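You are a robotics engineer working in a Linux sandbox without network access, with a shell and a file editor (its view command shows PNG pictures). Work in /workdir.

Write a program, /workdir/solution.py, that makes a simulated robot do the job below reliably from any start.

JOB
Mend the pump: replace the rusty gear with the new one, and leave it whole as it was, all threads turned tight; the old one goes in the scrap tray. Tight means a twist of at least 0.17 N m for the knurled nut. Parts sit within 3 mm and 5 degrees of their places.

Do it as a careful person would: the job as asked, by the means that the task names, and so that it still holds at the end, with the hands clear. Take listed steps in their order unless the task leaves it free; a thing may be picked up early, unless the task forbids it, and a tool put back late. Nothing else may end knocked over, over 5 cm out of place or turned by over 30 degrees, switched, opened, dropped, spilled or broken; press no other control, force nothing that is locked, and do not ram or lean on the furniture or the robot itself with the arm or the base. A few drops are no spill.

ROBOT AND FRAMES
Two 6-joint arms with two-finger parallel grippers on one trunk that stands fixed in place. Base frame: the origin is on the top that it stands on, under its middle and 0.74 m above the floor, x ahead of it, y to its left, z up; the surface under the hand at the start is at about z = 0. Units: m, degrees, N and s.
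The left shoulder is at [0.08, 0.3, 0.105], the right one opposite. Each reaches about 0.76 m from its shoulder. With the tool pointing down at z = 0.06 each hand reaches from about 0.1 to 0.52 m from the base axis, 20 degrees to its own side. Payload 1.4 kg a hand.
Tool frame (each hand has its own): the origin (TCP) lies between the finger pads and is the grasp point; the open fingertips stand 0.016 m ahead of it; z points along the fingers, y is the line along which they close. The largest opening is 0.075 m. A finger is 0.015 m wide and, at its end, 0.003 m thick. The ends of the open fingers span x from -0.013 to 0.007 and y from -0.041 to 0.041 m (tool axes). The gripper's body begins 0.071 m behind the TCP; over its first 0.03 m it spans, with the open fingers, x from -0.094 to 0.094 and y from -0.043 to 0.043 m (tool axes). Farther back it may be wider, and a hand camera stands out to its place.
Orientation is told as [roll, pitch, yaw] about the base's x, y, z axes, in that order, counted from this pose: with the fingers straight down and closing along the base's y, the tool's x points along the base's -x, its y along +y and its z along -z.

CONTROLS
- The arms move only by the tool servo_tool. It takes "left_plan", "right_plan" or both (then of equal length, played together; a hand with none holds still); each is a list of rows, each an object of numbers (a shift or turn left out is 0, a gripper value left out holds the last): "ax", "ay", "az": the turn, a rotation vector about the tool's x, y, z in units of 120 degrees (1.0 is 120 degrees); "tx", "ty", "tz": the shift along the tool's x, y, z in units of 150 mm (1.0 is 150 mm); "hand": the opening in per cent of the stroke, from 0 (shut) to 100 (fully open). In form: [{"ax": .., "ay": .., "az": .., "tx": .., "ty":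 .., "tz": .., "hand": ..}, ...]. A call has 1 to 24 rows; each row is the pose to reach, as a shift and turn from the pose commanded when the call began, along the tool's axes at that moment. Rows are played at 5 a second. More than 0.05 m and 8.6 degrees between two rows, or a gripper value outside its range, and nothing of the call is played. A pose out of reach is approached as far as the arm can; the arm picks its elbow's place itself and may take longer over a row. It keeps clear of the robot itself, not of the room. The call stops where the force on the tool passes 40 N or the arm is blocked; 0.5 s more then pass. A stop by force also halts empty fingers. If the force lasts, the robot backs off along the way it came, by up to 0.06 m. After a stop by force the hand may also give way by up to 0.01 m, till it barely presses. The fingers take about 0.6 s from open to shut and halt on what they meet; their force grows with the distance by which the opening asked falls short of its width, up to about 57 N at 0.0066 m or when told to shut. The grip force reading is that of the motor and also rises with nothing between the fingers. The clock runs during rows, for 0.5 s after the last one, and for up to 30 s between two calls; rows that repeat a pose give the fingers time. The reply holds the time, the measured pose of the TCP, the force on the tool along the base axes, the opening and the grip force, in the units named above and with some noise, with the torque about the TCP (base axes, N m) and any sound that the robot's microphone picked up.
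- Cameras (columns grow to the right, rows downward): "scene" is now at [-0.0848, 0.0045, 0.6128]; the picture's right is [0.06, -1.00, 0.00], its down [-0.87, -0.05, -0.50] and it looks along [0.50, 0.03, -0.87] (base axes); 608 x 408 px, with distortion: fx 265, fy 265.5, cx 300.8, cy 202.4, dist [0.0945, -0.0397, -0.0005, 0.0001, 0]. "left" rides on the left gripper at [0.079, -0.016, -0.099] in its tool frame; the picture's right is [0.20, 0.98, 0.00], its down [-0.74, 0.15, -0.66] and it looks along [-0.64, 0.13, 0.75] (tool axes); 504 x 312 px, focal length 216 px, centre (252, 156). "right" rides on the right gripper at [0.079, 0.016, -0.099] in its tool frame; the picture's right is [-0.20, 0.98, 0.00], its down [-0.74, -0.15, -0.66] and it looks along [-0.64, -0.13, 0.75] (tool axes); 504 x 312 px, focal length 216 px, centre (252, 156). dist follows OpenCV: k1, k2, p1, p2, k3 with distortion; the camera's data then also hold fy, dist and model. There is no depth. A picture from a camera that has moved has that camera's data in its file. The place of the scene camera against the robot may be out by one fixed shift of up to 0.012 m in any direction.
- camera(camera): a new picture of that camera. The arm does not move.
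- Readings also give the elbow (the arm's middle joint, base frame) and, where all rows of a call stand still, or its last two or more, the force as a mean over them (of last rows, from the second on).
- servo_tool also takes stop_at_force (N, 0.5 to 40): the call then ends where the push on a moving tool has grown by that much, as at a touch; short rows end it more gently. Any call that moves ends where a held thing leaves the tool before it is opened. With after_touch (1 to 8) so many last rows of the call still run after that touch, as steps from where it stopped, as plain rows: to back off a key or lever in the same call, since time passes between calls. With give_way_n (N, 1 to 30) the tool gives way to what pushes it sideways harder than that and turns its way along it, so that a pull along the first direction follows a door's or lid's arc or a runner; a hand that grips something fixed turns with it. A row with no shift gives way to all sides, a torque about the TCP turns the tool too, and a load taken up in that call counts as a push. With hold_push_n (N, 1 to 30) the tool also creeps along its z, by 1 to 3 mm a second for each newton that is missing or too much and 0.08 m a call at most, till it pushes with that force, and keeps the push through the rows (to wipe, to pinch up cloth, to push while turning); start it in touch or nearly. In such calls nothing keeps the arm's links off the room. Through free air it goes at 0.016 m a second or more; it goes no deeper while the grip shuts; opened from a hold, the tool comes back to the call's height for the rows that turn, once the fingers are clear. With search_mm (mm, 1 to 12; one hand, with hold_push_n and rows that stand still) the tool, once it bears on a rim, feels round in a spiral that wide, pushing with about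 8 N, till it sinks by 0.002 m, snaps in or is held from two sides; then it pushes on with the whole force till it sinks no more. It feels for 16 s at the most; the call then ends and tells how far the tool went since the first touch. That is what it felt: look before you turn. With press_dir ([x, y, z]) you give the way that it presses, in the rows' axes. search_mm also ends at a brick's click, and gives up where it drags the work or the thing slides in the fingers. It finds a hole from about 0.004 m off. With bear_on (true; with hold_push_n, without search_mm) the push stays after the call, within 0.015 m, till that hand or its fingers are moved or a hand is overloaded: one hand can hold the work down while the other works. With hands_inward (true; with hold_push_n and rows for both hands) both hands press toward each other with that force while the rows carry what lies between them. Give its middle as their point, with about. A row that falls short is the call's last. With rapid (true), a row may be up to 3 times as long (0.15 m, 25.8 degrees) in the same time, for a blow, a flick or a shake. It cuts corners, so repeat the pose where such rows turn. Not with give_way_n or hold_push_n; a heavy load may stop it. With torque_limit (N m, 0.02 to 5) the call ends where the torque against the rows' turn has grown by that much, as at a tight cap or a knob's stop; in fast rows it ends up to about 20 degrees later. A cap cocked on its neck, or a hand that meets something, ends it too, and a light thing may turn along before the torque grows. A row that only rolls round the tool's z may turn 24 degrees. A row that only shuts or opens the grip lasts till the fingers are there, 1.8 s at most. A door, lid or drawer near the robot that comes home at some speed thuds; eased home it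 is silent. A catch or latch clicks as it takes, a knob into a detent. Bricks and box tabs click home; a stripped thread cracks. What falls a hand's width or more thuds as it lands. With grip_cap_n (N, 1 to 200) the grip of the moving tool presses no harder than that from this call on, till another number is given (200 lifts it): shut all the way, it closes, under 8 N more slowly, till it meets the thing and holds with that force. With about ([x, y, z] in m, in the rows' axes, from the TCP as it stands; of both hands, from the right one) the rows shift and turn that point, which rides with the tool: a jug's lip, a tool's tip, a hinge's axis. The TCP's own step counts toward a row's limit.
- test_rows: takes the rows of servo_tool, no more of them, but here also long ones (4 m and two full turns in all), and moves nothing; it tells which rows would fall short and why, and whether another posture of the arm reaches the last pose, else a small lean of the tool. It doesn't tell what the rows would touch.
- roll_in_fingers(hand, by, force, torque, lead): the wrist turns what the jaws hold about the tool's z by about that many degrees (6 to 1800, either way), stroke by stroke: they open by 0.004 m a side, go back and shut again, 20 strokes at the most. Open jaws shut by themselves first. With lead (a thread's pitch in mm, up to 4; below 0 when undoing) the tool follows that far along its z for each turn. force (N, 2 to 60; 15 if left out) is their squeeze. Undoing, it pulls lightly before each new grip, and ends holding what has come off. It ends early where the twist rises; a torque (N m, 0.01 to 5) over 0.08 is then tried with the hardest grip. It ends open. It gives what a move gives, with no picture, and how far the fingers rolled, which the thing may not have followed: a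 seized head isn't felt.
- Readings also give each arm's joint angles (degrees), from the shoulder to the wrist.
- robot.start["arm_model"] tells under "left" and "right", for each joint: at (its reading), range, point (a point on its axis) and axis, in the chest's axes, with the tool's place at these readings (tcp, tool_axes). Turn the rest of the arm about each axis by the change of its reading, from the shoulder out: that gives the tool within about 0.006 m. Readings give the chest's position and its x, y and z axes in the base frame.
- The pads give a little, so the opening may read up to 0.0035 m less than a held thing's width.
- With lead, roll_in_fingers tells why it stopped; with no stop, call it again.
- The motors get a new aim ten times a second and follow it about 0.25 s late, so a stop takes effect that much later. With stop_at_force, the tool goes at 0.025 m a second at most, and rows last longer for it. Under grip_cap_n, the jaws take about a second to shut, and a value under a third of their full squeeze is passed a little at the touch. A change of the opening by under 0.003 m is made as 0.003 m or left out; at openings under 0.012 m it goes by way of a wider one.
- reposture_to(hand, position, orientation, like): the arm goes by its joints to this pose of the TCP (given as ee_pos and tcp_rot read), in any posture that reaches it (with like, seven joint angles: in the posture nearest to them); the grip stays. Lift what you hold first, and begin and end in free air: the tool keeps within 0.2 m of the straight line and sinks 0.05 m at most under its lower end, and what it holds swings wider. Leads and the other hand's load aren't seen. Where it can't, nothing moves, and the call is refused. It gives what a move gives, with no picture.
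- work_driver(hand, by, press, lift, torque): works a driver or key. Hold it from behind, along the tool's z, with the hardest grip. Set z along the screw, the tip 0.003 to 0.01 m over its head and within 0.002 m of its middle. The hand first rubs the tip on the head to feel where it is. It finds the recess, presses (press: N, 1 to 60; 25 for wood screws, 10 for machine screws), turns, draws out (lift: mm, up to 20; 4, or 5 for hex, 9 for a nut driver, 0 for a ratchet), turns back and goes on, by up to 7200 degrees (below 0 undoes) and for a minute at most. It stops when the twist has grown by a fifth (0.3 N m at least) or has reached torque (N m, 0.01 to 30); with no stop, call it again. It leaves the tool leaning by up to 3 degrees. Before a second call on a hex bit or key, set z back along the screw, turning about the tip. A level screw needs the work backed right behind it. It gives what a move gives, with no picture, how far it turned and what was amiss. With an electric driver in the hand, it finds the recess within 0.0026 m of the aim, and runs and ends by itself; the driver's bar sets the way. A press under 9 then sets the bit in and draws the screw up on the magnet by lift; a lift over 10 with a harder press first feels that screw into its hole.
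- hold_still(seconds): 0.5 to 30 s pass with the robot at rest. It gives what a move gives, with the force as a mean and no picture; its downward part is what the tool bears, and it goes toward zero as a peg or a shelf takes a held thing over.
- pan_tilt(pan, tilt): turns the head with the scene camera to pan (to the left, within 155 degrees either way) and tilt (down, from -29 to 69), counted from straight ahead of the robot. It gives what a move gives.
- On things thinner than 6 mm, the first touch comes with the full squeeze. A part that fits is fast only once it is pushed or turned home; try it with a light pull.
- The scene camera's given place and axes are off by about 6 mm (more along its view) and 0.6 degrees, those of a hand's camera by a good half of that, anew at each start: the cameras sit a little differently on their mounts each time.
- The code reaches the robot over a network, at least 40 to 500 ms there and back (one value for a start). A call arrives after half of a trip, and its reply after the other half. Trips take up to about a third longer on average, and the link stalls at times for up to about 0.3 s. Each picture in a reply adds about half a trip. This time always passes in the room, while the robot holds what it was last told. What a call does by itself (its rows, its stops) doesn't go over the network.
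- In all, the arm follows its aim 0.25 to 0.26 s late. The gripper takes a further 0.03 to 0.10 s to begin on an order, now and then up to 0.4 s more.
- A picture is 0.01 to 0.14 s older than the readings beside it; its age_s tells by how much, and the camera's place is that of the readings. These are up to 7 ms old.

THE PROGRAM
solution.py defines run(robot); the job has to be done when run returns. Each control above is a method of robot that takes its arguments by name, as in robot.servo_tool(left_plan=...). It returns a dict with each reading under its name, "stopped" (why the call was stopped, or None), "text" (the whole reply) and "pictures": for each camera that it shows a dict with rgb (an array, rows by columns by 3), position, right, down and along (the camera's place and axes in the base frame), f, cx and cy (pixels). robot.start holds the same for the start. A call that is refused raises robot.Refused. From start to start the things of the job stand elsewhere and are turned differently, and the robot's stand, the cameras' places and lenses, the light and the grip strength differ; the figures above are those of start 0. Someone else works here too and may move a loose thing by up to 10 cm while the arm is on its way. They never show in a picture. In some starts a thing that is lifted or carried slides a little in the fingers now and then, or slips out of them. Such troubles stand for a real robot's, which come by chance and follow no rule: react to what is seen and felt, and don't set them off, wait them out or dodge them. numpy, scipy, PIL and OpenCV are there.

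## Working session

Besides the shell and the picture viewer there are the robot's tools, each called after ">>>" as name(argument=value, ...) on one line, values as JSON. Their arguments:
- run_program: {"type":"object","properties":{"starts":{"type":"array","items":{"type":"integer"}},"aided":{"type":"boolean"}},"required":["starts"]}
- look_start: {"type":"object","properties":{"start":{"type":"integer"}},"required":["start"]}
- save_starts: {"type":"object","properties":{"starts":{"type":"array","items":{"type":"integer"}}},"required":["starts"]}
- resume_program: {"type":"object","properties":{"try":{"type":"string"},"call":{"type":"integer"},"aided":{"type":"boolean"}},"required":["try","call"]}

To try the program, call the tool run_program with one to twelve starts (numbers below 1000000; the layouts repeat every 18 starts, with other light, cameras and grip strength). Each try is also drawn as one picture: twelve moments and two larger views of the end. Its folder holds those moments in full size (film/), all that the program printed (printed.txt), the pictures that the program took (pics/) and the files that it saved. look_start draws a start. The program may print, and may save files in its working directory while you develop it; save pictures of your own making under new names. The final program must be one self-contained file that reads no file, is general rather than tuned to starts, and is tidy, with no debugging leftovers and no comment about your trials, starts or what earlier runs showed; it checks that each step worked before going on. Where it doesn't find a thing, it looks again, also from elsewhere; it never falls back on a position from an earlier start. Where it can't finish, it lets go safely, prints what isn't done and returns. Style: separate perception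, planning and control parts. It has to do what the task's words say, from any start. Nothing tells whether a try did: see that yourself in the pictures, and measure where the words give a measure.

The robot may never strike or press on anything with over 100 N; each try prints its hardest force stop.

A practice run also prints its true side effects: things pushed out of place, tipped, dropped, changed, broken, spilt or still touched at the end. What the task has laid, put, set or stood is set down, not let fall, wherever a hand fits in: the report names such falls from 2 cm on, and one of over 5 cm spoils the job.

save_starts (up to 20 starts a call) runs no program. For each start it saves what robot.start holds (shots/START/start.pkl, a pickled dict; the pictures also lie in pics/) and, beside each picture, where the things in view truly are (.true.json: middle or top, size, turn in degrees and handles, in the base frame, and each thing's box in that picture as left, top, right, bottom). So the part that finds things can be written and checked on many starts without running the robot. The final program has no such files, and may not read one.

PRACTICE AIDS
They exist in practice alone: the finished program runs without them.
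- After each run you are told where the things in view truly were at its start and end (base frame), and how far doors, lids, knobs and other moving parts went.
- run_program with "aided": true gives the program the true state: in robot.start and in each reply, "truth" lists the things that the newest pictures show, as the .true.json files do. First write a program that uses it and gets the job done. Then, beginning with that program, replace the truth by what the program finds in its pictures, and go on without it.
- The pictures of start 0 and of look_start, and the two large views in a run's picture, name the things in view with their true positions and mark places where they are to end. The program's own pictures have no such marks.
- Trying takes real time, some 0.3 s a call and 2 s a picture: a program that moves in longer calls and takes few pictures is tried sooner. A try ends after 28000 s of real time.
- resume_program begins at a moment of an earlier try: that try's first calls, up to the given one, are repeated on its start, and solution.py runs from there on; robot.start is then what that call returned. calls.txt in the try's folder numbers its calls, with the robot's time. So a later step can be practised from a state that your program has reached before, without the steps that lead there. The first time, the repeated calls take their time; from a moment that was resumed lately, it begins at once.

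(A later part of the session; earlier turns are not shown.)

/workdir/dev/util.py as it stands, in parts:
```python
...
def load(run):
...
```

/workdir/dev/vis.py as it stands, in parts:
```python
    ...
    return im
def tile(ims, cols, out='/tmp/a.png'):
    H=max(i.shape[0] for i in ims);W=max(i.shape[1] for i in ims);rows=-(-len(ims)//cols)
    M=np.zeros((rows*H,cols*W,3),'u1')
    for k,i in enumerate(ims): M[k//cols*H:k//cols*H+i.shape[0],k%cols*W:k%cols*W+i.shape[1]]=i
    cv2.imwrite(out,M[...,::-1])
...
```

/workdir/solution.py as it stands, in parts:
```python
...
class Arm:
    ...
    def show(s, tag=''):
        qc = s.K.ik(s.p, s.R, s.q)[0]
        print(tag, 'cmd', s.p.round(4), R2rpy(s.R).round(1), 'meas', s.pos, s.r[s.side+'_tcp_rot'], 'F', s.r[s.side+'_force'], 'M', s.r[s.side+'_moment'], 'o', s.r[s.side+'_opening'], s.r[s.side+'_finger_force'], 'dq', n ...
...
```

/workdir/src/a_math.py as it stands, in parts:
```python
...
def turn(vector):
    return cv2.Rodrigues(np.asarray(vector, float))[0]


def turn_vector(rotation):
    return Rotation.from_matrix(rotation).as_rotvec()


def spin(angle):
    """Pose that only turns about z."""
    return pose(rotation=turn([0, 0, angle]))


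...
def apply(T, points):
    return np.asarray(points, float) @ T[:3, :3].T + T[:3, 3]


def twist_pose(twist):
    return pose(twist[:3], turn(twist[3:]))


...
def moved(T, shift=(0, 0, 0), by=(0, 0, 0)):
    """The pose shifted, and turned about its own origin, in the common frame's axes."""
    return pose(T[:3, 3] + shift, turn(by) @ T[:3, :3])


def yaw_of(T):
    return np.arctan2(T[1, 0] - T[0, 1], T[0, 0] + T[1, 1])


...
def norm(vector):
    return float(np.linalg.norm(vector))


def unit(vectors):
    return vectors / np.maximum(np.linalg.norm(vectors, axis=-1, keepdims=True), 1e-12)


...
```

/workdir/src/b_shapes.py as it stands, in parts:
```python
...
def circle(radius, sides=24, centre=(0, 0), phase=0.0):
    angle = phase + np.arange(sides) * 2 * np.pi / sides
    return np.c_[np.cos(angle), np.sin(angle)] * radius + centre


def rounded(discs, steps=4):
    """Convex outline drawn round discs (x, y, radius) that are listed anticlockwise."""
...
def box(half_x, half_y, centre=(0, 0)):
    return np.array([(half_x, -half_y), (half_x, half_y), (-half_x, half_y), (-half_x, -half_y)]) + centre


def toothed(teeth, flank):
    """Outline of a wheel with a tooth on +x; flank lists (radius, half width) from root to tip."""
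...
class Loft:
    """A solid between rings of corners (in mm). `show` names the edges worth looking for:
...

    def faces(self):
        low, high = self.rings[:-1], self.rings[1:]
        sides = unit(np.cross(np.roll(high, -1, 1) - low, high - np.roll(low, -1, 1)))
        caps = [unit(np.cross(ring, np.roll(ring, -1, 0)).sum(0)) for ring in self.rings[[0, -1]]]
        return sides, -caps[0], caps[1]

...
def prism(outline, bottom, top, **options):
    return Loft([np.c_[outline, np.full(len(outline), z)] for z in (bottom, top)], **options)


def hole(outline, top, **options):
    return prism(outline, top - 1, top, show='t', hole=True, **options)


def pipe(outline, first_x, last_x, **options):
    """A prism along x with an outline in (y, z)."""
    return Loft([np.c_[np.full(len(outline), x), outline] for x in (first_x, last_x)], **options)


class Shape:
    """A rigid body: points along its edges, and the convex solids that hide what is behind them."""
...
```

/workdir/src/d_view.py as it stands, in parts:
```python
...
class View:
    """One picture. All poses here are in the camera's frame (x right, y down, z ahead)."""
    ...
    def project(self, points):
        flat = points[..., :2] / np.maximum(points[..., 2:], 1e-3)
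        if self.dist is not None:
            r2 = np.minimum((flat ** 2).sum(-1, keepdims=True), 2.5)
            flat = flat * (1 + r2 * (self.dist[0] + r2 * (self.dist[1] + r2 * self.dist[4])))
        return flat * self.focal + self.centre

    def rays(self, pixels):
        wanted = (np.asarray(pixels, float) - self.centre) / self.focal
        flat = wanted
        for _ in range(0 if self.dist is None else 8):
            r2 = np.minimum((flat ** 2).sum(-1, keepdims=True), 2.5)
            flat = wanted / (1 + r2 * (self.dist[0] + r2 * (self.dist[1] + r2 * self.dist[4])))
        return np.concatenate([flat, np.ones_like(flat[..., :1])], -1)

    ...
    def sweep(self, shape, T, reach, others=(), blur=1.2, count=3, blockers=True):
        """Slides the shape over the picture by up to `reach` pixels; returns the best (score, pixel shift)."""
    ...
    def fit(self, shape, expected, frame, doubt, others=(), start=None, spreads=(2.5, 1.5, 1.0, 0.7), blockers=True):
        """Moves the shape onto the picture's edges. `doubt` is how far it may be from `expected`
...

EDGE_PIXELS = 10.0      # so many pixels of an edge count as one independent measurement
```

```bash
cd /workdir; cat > src/c_models.py <<'EOF'


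# ======================================================================================
# Perception: the things of the job (mm). A part's frame is at the middle of its underside;
# the pump's frame is on the bench under its middle, y toward the drive shaft.
# ======================================================================================

def lozenge(half_width, shoulder, shoulder_radius, end, end_radius):
    x = half_width - shoulder_radius
    return rounded([(x, -shoulder, shoulder_radius), (x, shoulder, shoulder_radius), (0, end, end_radius),
                    (-x, shoulder, shoulder_radius), (-x, -shoulder, shoulder_radius), (0, -end, end_radius)], 5)


QUADRANTS = ((1, -1), (1, 1), (-1, 1), (-1, -1))
STUD_Y, SHAFT_Y = 50.0, 15.0
BODY_OUTLINE = lozenge(25, 22.8, 18.3, 51, 12.5)


def housing_lofts():
    return [
        prism(rounded([(57 * a, 87.2 * b, 8) for a, b in QUADRANTS]), 0, 6.8),
        *[prism(circle(5.9, 6, (52.3 * a, 82.5 * b), np.pi / 2), 6.8, 10.5, show='t') for a, b in QUADRANTS],
        prism(box(39.9, 33.8), 6.8, 14),
        *[prism(circle(3.9, 6, (33.2 * a, 26.2 * b), np.pi / 2), 14, 16.8, show='t') for a, b in QUADRANTS],
        prism(BODY_OUTLINE, 6.8, 46, show='bs'),
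        pipe(circle(9, 16, (0, 26.2)), -40.2, 38.2, show='s'),
        pipe(circle(9.05, 6, (0, 26.2)), -48, -40.2),
        pipe(circle(9.7, 6, (0, 26.2)), 38.2, 44.7),
        pipe(circle(5, 12, (0, 26.2)), 44.7, 59.7)]


def plate_lofts():
    return [prism(lozenge(28, 25.4, 7.2, 50.8, 12.7), 0.2, 5.5)]


def cover_lofts():
    return [prism(BODY_OUTLINE, 0.5, 9.8),
            prism(circle(11.7, 24, (0, SHAFT_Y)), 9.8, 22.3),
            prism(circle(9, 24, (0, -SHAFT_Y)), 9.8, 15.6, show='t')]


def nut_lofts():
    return [prism(circle(8.7), 0, 12.4, show='bs'), prism(circle(12.95, 32), 12.4, 23.9), hole(circle(4.1, 16), 23.9)]


def sprocket_lofts():
    return [prism(circle(10.65), 0, 10.2),
            prism(toothed(12, [(13.9, 2.6), (17.75, 0.9)]), 3, 6.9, show='t', hides=False),
            prism(circle(14.5, 12), 3, 6.6, show='')]


def finger_lofts(sign):
    """A finger whose pad is at y = 0 of the tool frame; sections are (z, back x, front x, inner y, outer y)."""
    sections = [(16, -3.6, 6.3, 0.1, 2.8), (8.65, -10, 6.7, -0.1, 3.9), (-11.15, -27.4, 7.1, 0.7, 7.1),
                (-49.3, -59.6, 8.4, 2.6, 21.7), (-65, -55, 8, 4, 25)]
    rings = []
    for z, back, front, inner, outer in sections:
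        low, high = sorted((sign * inner, sign * outer))
        rings.append([(front, low, z), (front, high, z), (back, high, z), (back, low, z)])
    return [Loft([rings[k + 1], rings[k]], show=show) for k, show in enumerate(('ts', 's', 's', ''))]


def placed(lofts, T):
    return [loft.at(T) for loft in lofts]


def gripper_shape(opening):
    return Shape([*placed(finger_lofts(-1), pose([0, -opening / 2, 0])),
                  *placed(finger_lofts(1), pose([0, opening / 2, 0])),
                  prism(box(52, 68, (-41, 0)), -110, -63, show='')])
EOF
python3 - <<'EOF'
s=open('/workdir/src/b_shapes.py').read()
s=s.replace('''    def faces(self):''','''    def at(self, T):
        return Loft(apply(T, self.rings) / MM, self.show, self.hides, self.hole, self.weight)

    def faces(self):''')
open('/workdir/src/b_shapes.py','w').write(s)
s=open('/workdir/src/d_view.py').read()
s=s.replace('''

EDGE_PIXELS =''','''
    def search(self, shape, guesses, reach, fitter, others=(), blur=1.5, tries=3, blockers=True):
        """Sweeps each guessed pose over the picture and refines the best hits with fitter(T, pixel shift)."""
        hits = [(score, k, shift) for k, T in enumerate(guesses)
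                for score, shift in self.sweep(shape, T, reach, others, blur, 2, blockers)]
        hits.sort(key=lambda hit: -hit[0])
        fits = [fitter(guesses[k], shift) for _, k, shift in hits[:tries]]
        return max(fits, key=lambda fit: fit[1], default=(guesses[0], 0.0))

    def swung(self, T, shift, anchor=(0, 0, 0)):
        """The pose swung round the camera so that its anchor point moves by `shift` pixels."""
        point = apply(T, anchor)
        return pose(rotation=turn(np.cross(unit(point), unit(self.rays(self.project(point) + shift))))) @ T

    def slid(self, T, shift, normal, anchor=(0, 0, 0)):
        """The pose slid in a plane so that its anchor point moves by `shift` pixels."""
        point = apply(T, anchor)
        ray = self.rays(self.project(point) + shift)
        return moved(T, ray * (point @ normal) / (ray @ normal) - point)


EDGE_PIXELS =''')
open('/workdir/src/d_view.py','w').write(s)
EOF
cat > src/e_arm.py <<'EOF'


# ======================================================================================
# Planning: the arm's kinematics, and how its true pose differs from its readings
# ======================================================================================

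JOINTS = [0, 1, 3, 4, 5, 6]


class Chain:
    def __init__(self, start, side):
        model, chest = start['arm_model'][side], np.array(start['chest position'])
        self.zero = np.array(model['at'])[JOINTS] * DEG
        self.limits = np.array(model['range'])[JOINTS] * DEG
        self.points = np.array(model['point'])[JOINTS] + chest
        self.axes = unit(np.array(model['axis'])[JOINTS])
        self.tool = pose(model['tcp'] + chest, Rotation.from_matrix(np.array(model['tool_axes']).T).as_matrix())
        self.foot = self.points[0, :2]

    def solve(self, angles):
        """The tool's pose and the Jacobian at these joint angles."""
        T, points, axes = np.eye(4), np.empty((6, 3)), np.empty((6, 3))
        for k in range(6):
            points[k], axes[k] = apply(T, self.points[k]), T[:3, :3] @ self.axes[k]
            rotation = turn(self.axes[k] * (angles[k] - self.zero[k]))
            T = T @ pose(self.points[k] - rotation @ self.points[k], rotation)
        T = T @ self.tool
        return T, np.vstack([np.cross(axes, T[:3, 3] - points).T, axes.T])

    def forward(self, angles):
        return self.solve(angles)[0]

    def inverse(self, T, near):
        """Joint angles for a pose, or None where it is out of reach."""
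        angles = np.array(near, float)
        for _ in range(30):
            now, jacobian = self.solve(angles)
            error = gap(now, T)
            if np.abs(error).max() < 2e-6:
                return angles
            step = np.linalg.solve(jacobian.T @ jacobian + 1e-7 * np.eye(6), jacobian.T @ error)
            angles += step * min(1, 0.35 / np.abs(step).max())
        return None

    def room(self, angles):
        """How far the nearest joint is from the end of its range."""
        return -np.inf if angles is None else min((angles - self.limits[:, 0]).min(), (self.limits[:, 1] - angles).min())


class Calibration:
    """Joint offsets, the first joint's backlash and the camera's mount, from sightings of things that stand still."""
    NOISE = np.r_[[0.7 * MM] * 3, [0.2 * DEG] * 3]
    DOUBT = np.r_[[2.2 * DEG] * 6, 0.1 * DEG, [0.25 * MM] * 3, [0.35 * DEG] * 3]
    USUAL = np.r_[np.zeros(6), 0.17 * DEG, np.zeros(6)]

    def __init__(self, chain, mount):
        self.chain, self.rough_mount = chain, mount
        self.values = self.USUAL.copy()
        self.sightings, self.marks = [], {}

    def offsets(self, slack, values=None):
        values = self.values if values is None else values
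        return values[:6] + np.r_[slack * values[6], np.zeros(5)]

    def mount(self, values=None):
        values = self.values if values is None else values
        return twist_pose(values[7:13]) @ self.rough_mount

    def add(self, name, rough, doubt, angles, slack, seen):
        """Takes in that a thing, standing level on the bench near `rough`, was `seen` at this pose in the camera."""
        self.marks.setdefault(name, (rough, np.asarray(doubt)))
        self.sightings.append((name, angles, slack, seen))
        names = list(self.marks)
        doubt = np.concatenate([self.DOUBT] + [self.marks[n][1] for n in names])
        usual = np.r_[self.USUAL, np.zeros(3 * len(names))]

        def place(values, name):
            x, y, yaw = values[13 + 3 * names.index(name):][:3]
            return moved(self.marks[name][0], (x, y, 0), (0, 0, yaw))

        def misfit(values):
            rows = [gap(place(values, n), self.chain.forward(a + self.offsets(s, values)) @ self.mount(values) @ T)
                    / self.NOISE for n, a, s, T in self.sightings]
            return np.concatenate(rows + [(values - usual) / doubt])

        values = np.r_[self.values, np.zeros(3 * len(names))]
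        for _ in range(3):
            now = misfit(values)
            slopes = np.array([(misfit(values + step) - now) / 1e-6 for step in np.eye(len(values)) * 1e-6]).T
            values = values - np.linalg.lstsq(slopes, now, rcond=None)[0]
        self.values = values[:13]
        return place(values, name)
EOF
cat > src/f_hand.py <<'EOF'


# ======================================================================================
# Control: one hand
# ======================================================================================

class Trouble(Exception):
    """A step that did not work."""


STROKE = 75 * MM
FRICTION = np.array([0.30, 0.60, 0.58, 0.42, 0.48, 0.42]) * DEG      # how far each joint trails its aim


class Hand:
    """Moves in true poses: it allows for the readings' errors and for the joints' friction."""

    def __init__(self, robot, side):
        self.robot, self.side = robot, side
        self.chain = Chain(robot.start, side)
        self.angles, self.slack = None, 0.0
        self.take(robot.start)
        self.aim, self.aim_known = self.angles.copy(), True
        self.calibration = Calibration(self.chain, self.find_mount(robot.start['pictures'][side]))

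    # ---- readings

    def take(self, reply):
        self.reply = reply
        turned = Rotation.from_euler('xyz', reply[self.side + '_tcp_rot'], degrees=True).as_matrix()
        self.read = pose(reply[self.side + '_ee_pos'], turned @ TOOL_DOWN)
        rough = np.array(reply[self.side + '_joint angles'])[JOINTS] * DEG
        now, jacobian = self.chain.solve(rough)
        scale = 1 / np.r_[[0.04 * MM] * 3, [0.04 * DEG] * 9]
        angles = rough + np.linalg.lstsq(np.vstack([jacobian, np.eye(6)]) * scale[:, None],
                                         np.r_[gap(now, self.read), np.zeros(6)] * scale, rcond=None)[0]
        if self.angles is not None:
            self.slack = float(np.clip(self.slack - (angles[0] - self.angles[0]) / (0.17 * DEG), -1, 1))
        self.angles = angles
        self.opening = reply[self.side + '_opening']
        self.force = np.array(reply[self.side + '_force'])
        self.text = reply['text']

    @property
    def pose(self):
        return self.chain.forward(self.angles + self.calibration.offsets(self.slack))

    # ---- the camera

    def find_mount(self, picture):
        """The camera's true pose on the tool, from where the fingers show."""
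        view, gripper = View(picture), gripper_shape(self.opening)
        told = inv(view.told) @ self.read
        doubt = np.r_[[4 * MM] * 3, [0.3 * DEG] * 3]

        def fitter(T, shift):
            start = view.slid(T, shift, UP)
            return view.fit(gripper, told, np.eye(4), doubt, start=start, spreads=(3, 2, 1.5, 1, 0.7))

        T, score = view.search(gripper, [moved(told, (0, 0, z * MM)) for z in (-5, 0, 5)], 18, fitter)
        return inv(T if score > 0.35 else told)

    def look(self):
        view = View(self.robot.camera(camera=self.side)['pictures'][self.side])
        mount = self.calibration.mount()
        view.blockers = [(gripper_shape(self.opening), inv(mount))]
        view.tool, view.place = inv(mount), self.pose @ mount
        return view

    # ---- motion

    def motor_angles(self, T, near=None):
        offsets = self.calibration.offsets(0)
        angles = self.chain.inverse(T, (self.angles if near is None else near) + offsets)
        return None if angles is None else angles - offsets

    def reaches(self, T, margin=1.2 * DEG):
        return self.chain.room(self.motor_angles(T)) > margin

    def send(self, aims, opening=None, **options):
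        """Plays rows that aim the motors at these joint angles. True if all of them were played."""
        back = inv(self.chain.forward(self.aim))
        rows = []
        for angles in aims:
            step = back @ self.chain.forward(angles)
            values = np.r_[step[:3, 3] / 0.15, turn_vector(step[:3, :3]) / (120 * DEG)]
            rows.append(dict(zip(('tx', 'ty', 'tz', 'ax', 'ay', 'az'), map(float, values))))
            if opening is not None:
                rows[-1]['hand'] = float(np.clip(100 * opening / STROKE, 0, 100))
        self.take(self.robot.servo_tool(**{self.side + '_plan': rows}, **options))
        whole = not self.reply['stopped'] and 'out of reach' not in self.text
        if whole and not {'hold_push_n', 'give_way_n'} & set(options):
            self.aim = np.array(aims[-1])
        else:
            self.lose_aim()
        return whole

    def lose_aim(self):
        self.aim, self.aim_known = self.angles.copy(), False

    def lead(self, path):
        """Aims that run ahead of a path of joint angles by what the friction holds back."""
        aims, aim, at = [], self.aim.copy(), self.angles.copy()
        way = -np.sign(self.slack) if abs(self.slack) > 0.5 else 0.0
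        backlash = self.calibration.values[6]
        link = at[0] + self.slack * backlash
        for angles in path:
            angles = angles.copy()
            if abs(angles[0] - link) > 0.03 * DEG:
                way, link = np.sign(angles[0] - link), angles[0]
                angles[0] += way * backlash
            else:
                angles[0] = at[0]
            step = angles - at
            moving = np.abs(step) > 0.03 * DEG
            ahead = np.clip((aim - at) * np.sign(step), 0.8 * FRICTION, 1.6 * FRICTION)
            aim = np.where(moving, angles + np.sign(step) * ahead, aim)
            at = np.where(moving, angles, at)
            aims.append(np.clip(aim, self.chain.limits[:, 0] + 0.1 * DEG, self.chain.limits[:, 1] - 0.1 * DEG))
        return aims

    def line(self, targets, speed, turning=35 * DEG, start=None):
        """Joint angles, row by row, along straight lines through these poses (speeds per second)."""
        path, here, near = [], self.pose if start is None else start, self.angles
        for target in targets:
            change = gap(here, target)
            count = int(np.ceil(5 * max(norm(change[:3]) / speed, norm(change[3:]) / turning, 0.01)))
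            for share in np.arange(1, count + 1) / count:
                near = self.motor_angles(moved(here, change[:3] * share, change[3:] * share), near)
                if self.chain.room(near) < 0:
                    raise Trouble('a pose is out of reach')
                path.append(near)
            here = target
        return path

    def go(self, *targets, speed=0.12, opening=None, rest=1, **options):
        """Moves through the poses. False if the move was stopped."""
        before, path = self.angles, self.line(targets, speed)
        aims = self.lead(path)
        aims += aims[-1:] * rest
        for first in range(0, len(aims), 24):
            if not self.send(aims[first:first + 24], opening, **options):
                return False
        return True

    def settle(self, target, within=0.4 * MM, tries=6, point=(0, 0, 0)):
        """Creeps up to a pose until this point of the tool is so near its place."""
        for _ in range(tries):
            error = gap(self.pose @ pose(point), target @ pose(point))
            if norm(error[:3] * (1, 1, 0.4)) < within and norm(error[3:]) < 0.6 * DEG:
                return True
            self.go(target, speed=0.04)
        return False

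    def grip(self, opening, wait=2, **options):
        self.send([self.aim] * (1 + wait), opening, **options)
EOF
cat > dev/rec.py <<'EOF'

import pickle as _pickle, builtins as _b
_out = open('log.txt', 'w')
def log(*a):
    _b.print(*[np.round(x, 2) if isinstance(x, (np.ndarray, float, np.floating)) else x for x in a], file=_out); _out.flush()
np.set_printoptions(suppress=True, linewidth=200)
class _Rec:
    def __init__(s, robot):
        s._r = robot; s.start = robot.start; s.Refused = robot.Refused; s.log = [('start', {}, robot.start)]; s.n = 0
    def __getattr__(s, name):
        f = getattr(s._r, name)
        def g(**kw):
            r = f(**kw); s.n += 1; s.log.append((name, kw, r)); return r
        return g
    def note(s, **kw): s.log.append(('note', kw, {}))
    def save(s): _pickle.dump(s.log, open('log.pkl', 'wb'))
def mmdeg(g): return np.r_[g[:3] / MM, g[3:] / DEG]
def brief(r):
    keep = [l for l in r['text'].split('\n') if not l.startswith(('left_', 'right_', 'chest', 'head', 'clock', 'left joints allow', 'right joints allow'))]
    return ' | '.join(keep) + (' STOPPED:' + str(r['stopped']) if r['stopped'] else '')
def run(robot):
    rec = _Rec(robot)
    try: main(rec)
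    finally: rec.save()
EOF
cat > dev/exp1.py <<'EOF'
def down(position, yaw, lean=0.0):
    return pose(position, turn([0, 0, yaw]) @ TOOL_DOWN @ turn([0, lean, 0]))
SEAT = dict(plate=pose([0,0,.046]), cover=pose([0,0,.051]), nutA=pose([0,.05,.061]), nutB=pose([0,-.05,.061]), sprocket=pose([0,.015,.074]))
LOFTS = dict(plate=plate_lofts(), cover=cover_lofts(), nutA=nut_lofts(), nutB=nut_lofts(), sprocket=sprocket_lofts())
def pump_shape(parts): return Shape(housing_lofts() + [l for p in parts for l in placed(LOFTS[p], SEAT[p])])
class Job:
    def __init__(s, robot):
        s.robot = robot; s.L = Hand(robot, 'left')
        T = {t['name']: t for t in robot.start['truth']}
        s.pump = pose(T['pump cover']['centre'][:2] + [0]); s.parts = list(SEAT)
    def sight(s, wide=False, learn=False, tag=''):
        L = s.L; view = L.look(); shape = pump_shape(s.parts); exp = inv(view.place) @ s.pump
        if wide:
            fitter = lambda T, d: view.fit(shape, exp, np.eye(4), np.r_[[.01]*3, [.06]*3], start=view.swung(T, d, (0,0,.04)), spreads=(4,3,2,1.5,1,.7))
            T, sc = view.search(shape, [spin(a*DEG) @ exp for a in (-4,0,4)], 36, fitter, blur=2.0)
        else:
            T, sc = view.fit(shape, exp, view.tool, np.r_[[1.5*MM]*3, [.4*DEG]*3])
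        log(s.robot.n, 'sight', tag, sc, mmdeg(gap(s.pump, view.place @ T)))
        s.robot.note(tag=tag, T=T, tool=view.tool, place=view.place, parts=list(s.parts), opening=L.opening)
        if learn:
            s.pump = L.calibration.add('pump', s.pump, (.01,.01,2*DEG), L.angles, L.slack, T)
            log('   cal', L.calibration.values[:7]/DEG, mmdeg(L.calibration.values[7:]), s.pump[:2,3]/MM, yaw_of(s.pump)/DEG)
        s.seen = L.pose @ L.calibration.mount() @ T
        return s.seen
    def state(s, tag):
        L = s.L; log(s.robot.n, tag, 'at', mmdeg(gap(down((0,0,0), 0), inv(s.seen) @ L.pose))[:3], 'F', L.force, 'M', L.reply['left_moment'], 'o', L.opening/MM, L.reply['left_finger_force'], 'lag', (L.aim-L.angles)/DEG, brief(L.reply))
    def over(s, rel, hover, tag):
        L = s.L
        for k in range(2):
            tgt = s.seen @ pose([0,0,hover]) @ rel
            L.go(tgt)
            errs = [mmdeg(gap(L.pose, tgt))]
            for i in range(5 if k else 1):
                L.go(tgt, speed=.04); errs.append(mmdeg(gap(L.pose, tgt)))
            log('   settle', *[e[:3].round(1) for e in errs], errs[-1][3:])
            s.sight(tag=tag)
def main(robot):
    J = Job(robot); L = J.L
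    log('mount', mmdeg(gap(inv(L.read) @ View(robot.start['pictures']['left']).told, L.calibration.mount())))
    L.go(moved(L.pose, (-.02,0,.02)))
    for p, yaw in (((-.02,0,.125), 0), ((0,.04,.125), -90), ((0,-.02,.12), -60)):
        L.go(J.pump @ down(p, yaw*DEG)); J.sight(True, True, 'cal')
    rel = down((0,.015,.088), -90*DEG)
    L.grip(.05); J.over(rel, .022, 'sprocket')
    L.go(J.seen @ rel, speed=.03); J.state('down'); J.sight(tag='at')
    L.grip(0); J.state('grip'); J.sight(tag='gripped')
    for k in range(8):
        L.send([L.motor_angles(J.seen @ pose([0,0,.003*(k+1)]) @ rel)]*2); J.state('pull')
    J.parts.remove('sprocket')
    L.go(J.seen @ pose([0,0,.03]) @ rel); J.sight(tag='held sprocket')
    spot = J.pump @ down((-.11,.06,.0155), -90*DEG)
    L.go(moved(spot, (0,0,.10)), moved(spot, (0,0,.012))); L.look(); J.state('above')
    L.go(moved(spot, (0,0,-.012)), speed=.01, stop_at_force=8); J.state('touch')
    L.send([L.aim]*2); J.state('still')
    L.grip(.05); J.state('open'); L.look()
    L.go(moved(spot, (0,0,.02))); J.state('up'); L.look()
    L.go(moved(spot, (0,-.03,.01))); J.state('up'); L.look()
    L.go(moved(spot, (0,0,.10)))
    rel = down((0,.05,.089), -30*DEG)
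    L.grip(.04); J.over(rel, .022, 'nutA')
    L.go(J.seen @ rel, speed=.03); J.state('down'); J.sight(tag='at')
    for k in range(3):
        L.take(robot.roll_in_fingers(hand='left', by=-1800, force=30, lead=-1.25)); L.lose_aim(); J.state('roll'); L.look()
        log([t for t in L.reply.get('truth', []) if 'nut' in t['name']])
        if L.opening < .026: break
EOF
cat > dev/build.sh <<'EOF'
#!/bin/bash
cd /workdir; cat src/[a-f]*.py dev/rec.py "$@" > solution.py; python3 -c "import ast;ast.parse(open('solution.py').read())"
EOF
chmod +x dev/build.sh; dev/build.sh dev/exp1.py
```

```text
(no output)
```

>>> run_program(starts=[2], aided=true)

```text
start 2: the program ran to its end; ended at 135 s after 58 calls; force stops 0; side effects: op nut0 is still touched; picture: runs/005_start2/film.png
truly, at the start (base frame, m): new gear middle [0.362, 0.007, 0.018], turned 58.0 degrees; brass wear plate middle [0.34, 0.15, 0.049], turned -90.0 degrees; pump cover middle [0.34, 0.15, 0.062], turned -90.0 degrees; knurled nut middle [0.34, 0.2, 0.073], turned -90.0 degrees; knurled nut middle [0.34, 0.1, 0.073], turned -90.0 degrees; drive sprocket middle [0.34, 0.165, 0.079], turned -90.0 degrees; scrap tray top [0.36, -0.16, 0.004], turned -90.0 degrees; ribbed rest middle [0.37, 0.385, 0.009], turned -90.0 degrees; scrap tray middle [0.36, -0.16, 0.015], turned -90.0 degrees; leaflet middle [0.632, 0.069, 0.133], turned -91.0 degrees
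truly, at the end (base frame, m): long drive gear middle [0.34, 0.165, 0.056], turned -90.0 degrees; new gear middle [0.362, 0.007, 0.018], turned 58.0 degrees; brass wear plate middle [0.34, 0.15, 0.049], turned -90.0 degrees; pump cover middle [0.34, 0.15, 0.062], turned -90.0 degrees; knurled nut middle [0.34, 0.2, 0.074], turned 39.0 degrees; knurled nut middle [0.34, 0.1, 0.073], turned -90.0 degrees; drive sprocket middle [0.231, 0.215, 0.006], turned -90.0 degrees; scrap tray top [0.36, -0.16, 0.004], turned -90.0 degrees; scrap tray middle [0.36, -0.16, 0.015], turned -90.0 degrees; ribbed rest middle [0.37, 0.385, 0.009], turned -90.0 degrees; leaflet middle [0.632, 0.069, 0.133], turned -91.0 degrees
```

```bash
cd /workdir; cat $(ls -d runs/* | tail -1)/log.txt | sed 's/  */ /g' | cut -c1-420
```

```text
mount [-2.44 0.07 1.81 0.13 0.1 -0.39]
3 sight cal 0.6 [ 2.34 2.16 -0.79 1. -0.67 -1.6 ]
 cal [-0.56 -0.08 -0.01 0.24 -1.16 0.55 0.17] [ 0. 0. -0. 0.02 0.02 -0.01] [340. 149.98] -0.46
5 sight cal 0.57 [ 1.63 1.61 0.69 -0.15 0.21 0.17]
 cal [-0.71 -0.01 -0.01 0.14 -1.05 -0.3 0.17] [-0.16 -0.03 -0. 0.01 0. 0.05] [342.03 151.75] -1.14
7 sight cal 0.61 [ 0.48 -0.96 0.33 -0.24 0.1 -0.2 ]
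 cal [-0.66 0.04 -0.06 0.13 -1.02 -0.08 0.17] [-0.14 -0.04 -0. -0.02 0.04 0.06] [342.26 151.31] -1.04
 settle [0.8 0.1 2. ] [-0.9 0.2 -0.9] [0.17 0.3 0.35]
11 sight sprocket 0.57 [ 0.92 -1.51 0.25 -0.19 -0.05 -0.2 ]
 settle [ 0.1 -0.9 -1. ] [-0.6 0.5 1.8] [ 2. -0.5 1.4] [1. 0. 0.6] [-0.4 -0.4 0.8] [-1.1 0.1 -0.8] [ 0.15 0.25 -0.28]
18 sight sprocket 0.58 [ 0.74 -1.07 0.29 -0.15 -0.06 -0.18]
19 down at [-0.34 15.02 89.53] F [0.6 0.7 1.5] M [0.02, 0.08, 0.05] o 50.0 0.0 lag [ 0.25 0.72 0.52 -0.5 0.25 -0.29] 
20 sight at 0.59 [ 0.64 -1.33 -0.01 -0.16 0.03 -0.18]
21 grip at [ 0.04 15.41 88.84] F [-0.8 0.2 3.5] M [-0.05, 0.04, 0.08] o 33.0 56.0 lag [ 0.29 0.54 0.48 -0.4 0.15 -0.18] 
22 sight gripped 0.57 [ 0.76 -0.95 -0.05 -0.14 0.01 -0.12]
23 pull at [-0.49 15.17 89.37] F [-0.5 0. -1.2] M [0.0, -0.03, -0.01] o 33.0 56.1 lag [-0.12 0.13 -0.56 0.46 -0.18 0.15] 
24 pull at [-1.15 15.54 89.48] F [-1.6 1.1 -3.6] M [0.01, -0.06, 0.01] o 33.0 55.7 lag [-0.06 0.07 -1.15 0.95 -0.16 0.18] 
25 pull at [-1.43 15.63 89.77] F [-4.4 2.7 -6.2] M [0.01, -0.17, -0.02] o 33.0 56.2 lag [-0.06 -0.02 -1.67 1.45 -0.14 0.17] 
26 pull at [-1.61 15.78 89.87] F [-6.5 4.1 -9.6] M [0.01, -0.25, -0.04] o 33.0 55.7 lag [-0.07 -0.13 -2.21 1.99 -0.15 0.16] 
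27 pull at [-1.24 15.41 90.08] F [-0.4 1.5 -7.6] M [-0.02, -0.29, -0.08] o 33.0 56.0 lag [-0.27 -0.8 -2.04 1.94 -0.11 0.11] 
28 pull at [-1.34 15.29 90.08] F [ -3.2 2.9 -11.2] M [-0.03, -0.46, -0.08] o 33.0 56.2 lag [-0.23 -0.87 -2.64 2.57 -0.06 0.13] 
29 pull at [-1.51 15.28 90.17] F [ -6.8 5.8 -14.5] M [0.0, -0.48, -0.07] o 33.0 55.9 lag [-0.03 -1.02 -3.12 3.04 -0.03 0.12] 
30 pull at [-1.61 15.06 90.39] F [ -7. 4.1 -15.8] M [0.01, -0.44, -0.04] o 33.0 55.8 lag [-0.03 -1.31 -3.41 3.34 0.05 0.12] 
32 sight held sprocket 0.54 [ 0.14 -1.06 0.54 -0.11 -0.02 -0.24]
34 above at [-111.23 59.89 27.41] F [0.8 1.1 1.5] M [0.01, 0.09, -0.03] o 33.0 56.3 lag [-0.02 0.45 0.55 -0.52 0.6 0.17] 
35 touch at [-111.38 60.56 16.81] F [-0.4 1.1 0.5] M [-0.03, 0.03, 0.0] o 33.0 55.7 lag [0. 0. 0. 0. 0. 0.] stopped in row 7 (left hand): the force on the tool changed by as much as was asked; the commanded pose now lies on the row's line, as far along as the tool got STOPPED:stopped in row 7 (left hand): the force on the tool changed by as much as was asked; the commanded pose now lies on the row's line, as far alon
36 still at [-111.18 60.98 16.8 ] F [-0.8 -0.9 -0.2] M [-0.03, 0.02, 0.07] o 33.0 55.5 lag [ 0.15 0.03 -0.02 0.01 0.03 0.07] 
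37 open at [-114.68 61.52 17.25] F [-1. -0.4 1.3] M [-0.03, -0.05, -0.02] o 50.0 0.1 lag [-0.01 0.01 0.09 -0.91 0.6 0.19] 
39 up at [-111.75 63.28 34.01] F [-0.1 -0.8 -2.5] M [-0.09, -0.02, 0.03] o 50.0 0.1 lag [ 0.07 -0.52 -0.84 0.2 0.12 0.29] 
41 up at [-109.6 31.75 25.28] F [-2.1 3.2 -0.3] M [0.06, 0.03, -0.01] o 50.0 0.2 lag [ 0.27 0.21 -0.63 -0.71 -0.67 0.4 ] 
 settle [-2.2 0.4 -0.2] [ 1. -0.8 2.4] [-0.35 -0.47 -0.14]
47 sight nutA 0.58 [-1.86 -0.41 -0.54 -0.01 -0.23 -0.08]
 settle [ 0.6 -0.5 0.9] [-0.4 -1.3 -0.2] [-0.7 -0.3 0. ] [-0.4 -0.2 0.3] [ 0.1 -0.8 -0.7] [-0.9 -1.1 -0.4] [-0.2 0.22 -0.11]
54 sight nutA 0.58 [-1.44 -0.6 -0.66 -0.04 -0.32 -0.11]
55 down at [-0.83 50.74 87.75] F [ 2.9 -0.7 2.2] M [0.08, 0.04, 0.05] o 39.9 0.0 lag [ 0.21 0.39 0.3 -0.33 -0.86 0.04] 
56 sight at 0.6 [-1.24 -1.04 -0.59 -0.11 -0.53 -0.16]
57 roll at [-6.69 62.77 70.22] F [1.5 0.4 1.5] M [0.05, -0.06, 0.05] o 16.8 27.3 lag [0. 0. 0. 0. 0. 0.] fingers rolled: -125.0 | strokes: 4 | stopped: the grip shut on nothing STOPPED:the grip shut on nothing
[{'name': 'knurled nut', 'centre': [0.34, 0.2, 0.074], 'size': [0.024, 0.024, 0.024], 'yaw': 39.0, 'tilt': 0, 'foot_top_z': [0.062, 0.086]}, {'name': 'knurled nut', 'centre': [0.34, 0.1, 0.073], 'size': [0.024, 0.024, 0.024], 'yaw': -90.0, 'tilt': 0, 'foot_top_z': [0.061, 0.085]}]
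```

```bash
cd /workdir; cat > dev/show.py <<'EOF'
import sys,glob,os,cv2,numpy as np
run=sys.argv[1]; nums=[int(x) for x in sys.argv[2].split(',')]; s=float(sys.argv[3]); crop=[int(x) for x in sys.argv[4].split(',')]; cols=int(sys.argv[5]) if len(sys.argv)>5 else 3
import pickle
log=[e for e in pickle.load(open(glob.glob(f'/workdir/runs/{run}*/log.pkl')[0],'rb')) if e[0]!='note']
ims=[]
for n in nums:
    pics=log[n][2]['pictures']; cam=log[n][1].get('camera','scene'); im=pics[cam]['rgb']
    if cam!='scene': im=im[::-1,::-1]
    im=im[crop[1]:crop[3],crop[0]:crop[2]]
    im=cv2.resize(((im/255.)**.7*255).astype('u1'),None,fx=s,fy=s,interpolation=cv2.INTER_CUBIC)
    cv2.putText(im,str(n),(4,16),cv2.FONT_HERSHEY_SIMPLEX,.55,(255,255,0),1,cv2.LINE_AA);ims.append(im)
H=max(i.shape[0] for i in ims);W=max(i.shape[1] for i in ims);rows=-(-len(ims)//cols)
M=np.zeros((rows*H,cols*W,3),'u1')
for k,i in enumerate(ims): M[k//cols*H:k//cols*H+i.shape[0],k%cols*W:k%cols*W+i.shape[1]]=i
cv2.imwrite('/tmp/a.png',M[...,::-1])
EOF
python3 dev/show.py 005 22,32,40,42,56,58 3 160,130,350,290; cat runs/005*/calls.txt | sed -n '19,37p;55,58p' | tr '\n' ';'; python3 -c "
import pickle
log=[e for e in pickle.load(open('/workdir/runs/005_start2/log.pkl','rb')) if e[0]!='note']
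print(log[35][2]['stopped']); print(log[31][2]['text'][-900:])"
```

```text
19 21.6 s servo_tool;20 21.7 s camera;21 23.1 s servo_tool;22 23.2 s camera;23 24.2 s servo_tool;24 25.2 s servo_tool;25 26.2 s servo_tool;26 27.2 s servo_tool;27 28.1 s servo_tool;28 29.1 s servo_tool;29 30.1 s servo_tool;30 31.1 s servo_tool;31 32.2 s servo_tool;32 32.3 s camera;33 35.2 s servo_tool;34 35.2 s camera;35 37.3 s servo_tool;36 38.3 s servo_tool;37 39.7 s servo_tool;55 56.4 s servo_tool;56 56.4 s camera;57 135.2 s roll_in_fingers;58 135.3 s camera;stopped in row 7 (left hand): the force on the tool changed by as much as was asked; the commanded pose now lies on the row's line, as far along as the tool got
clock: 32.2
left_ee_pos: [0.3462, 0.164, 0.1232]
left_tcp_rot: [1.7, -0.2, -91.5]
left_force: [-0.4, 0.6, -1.8]
left_moment: [-0.11, -0.07, -0.08]
left_opening: 0.033
left_finger_force: 56.1
left_joint angles: [32.6, 12.8, 0.0, 90.8, 74.9, 90.7, -58.9]
left_elbow: [0.1261, 0.2579, 0.3629]
right_ee_pos: [0.3972, -0.2947, 0.1188]
right_tcp_rot: [0.5, 1.7, 0.0]
right_force: [0.0, -0.1, 0.0]
right_moment: [-0.01, 0.0, 0.02]
right_opening: 0.075
right_finger_force: 0.0
right_joint angles: [0.6, 26.2, 0.0, 74.0, 81.5, 89.5, 0.6]
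right_elbow: [0.1969, -0.2991, 0.3419]
left joints allow a turn about the tool's z of: [60.0, -190.0]
chest position: [-0.0001, 0.0001, 0.105]
chest axes: [[1.0, 0.0, 0.0], [0.0, 1.0, 0.0], [0.0, 0.0, 1.0]]
head pan, tilt: [12.5, 61.6]
heard: pop
```

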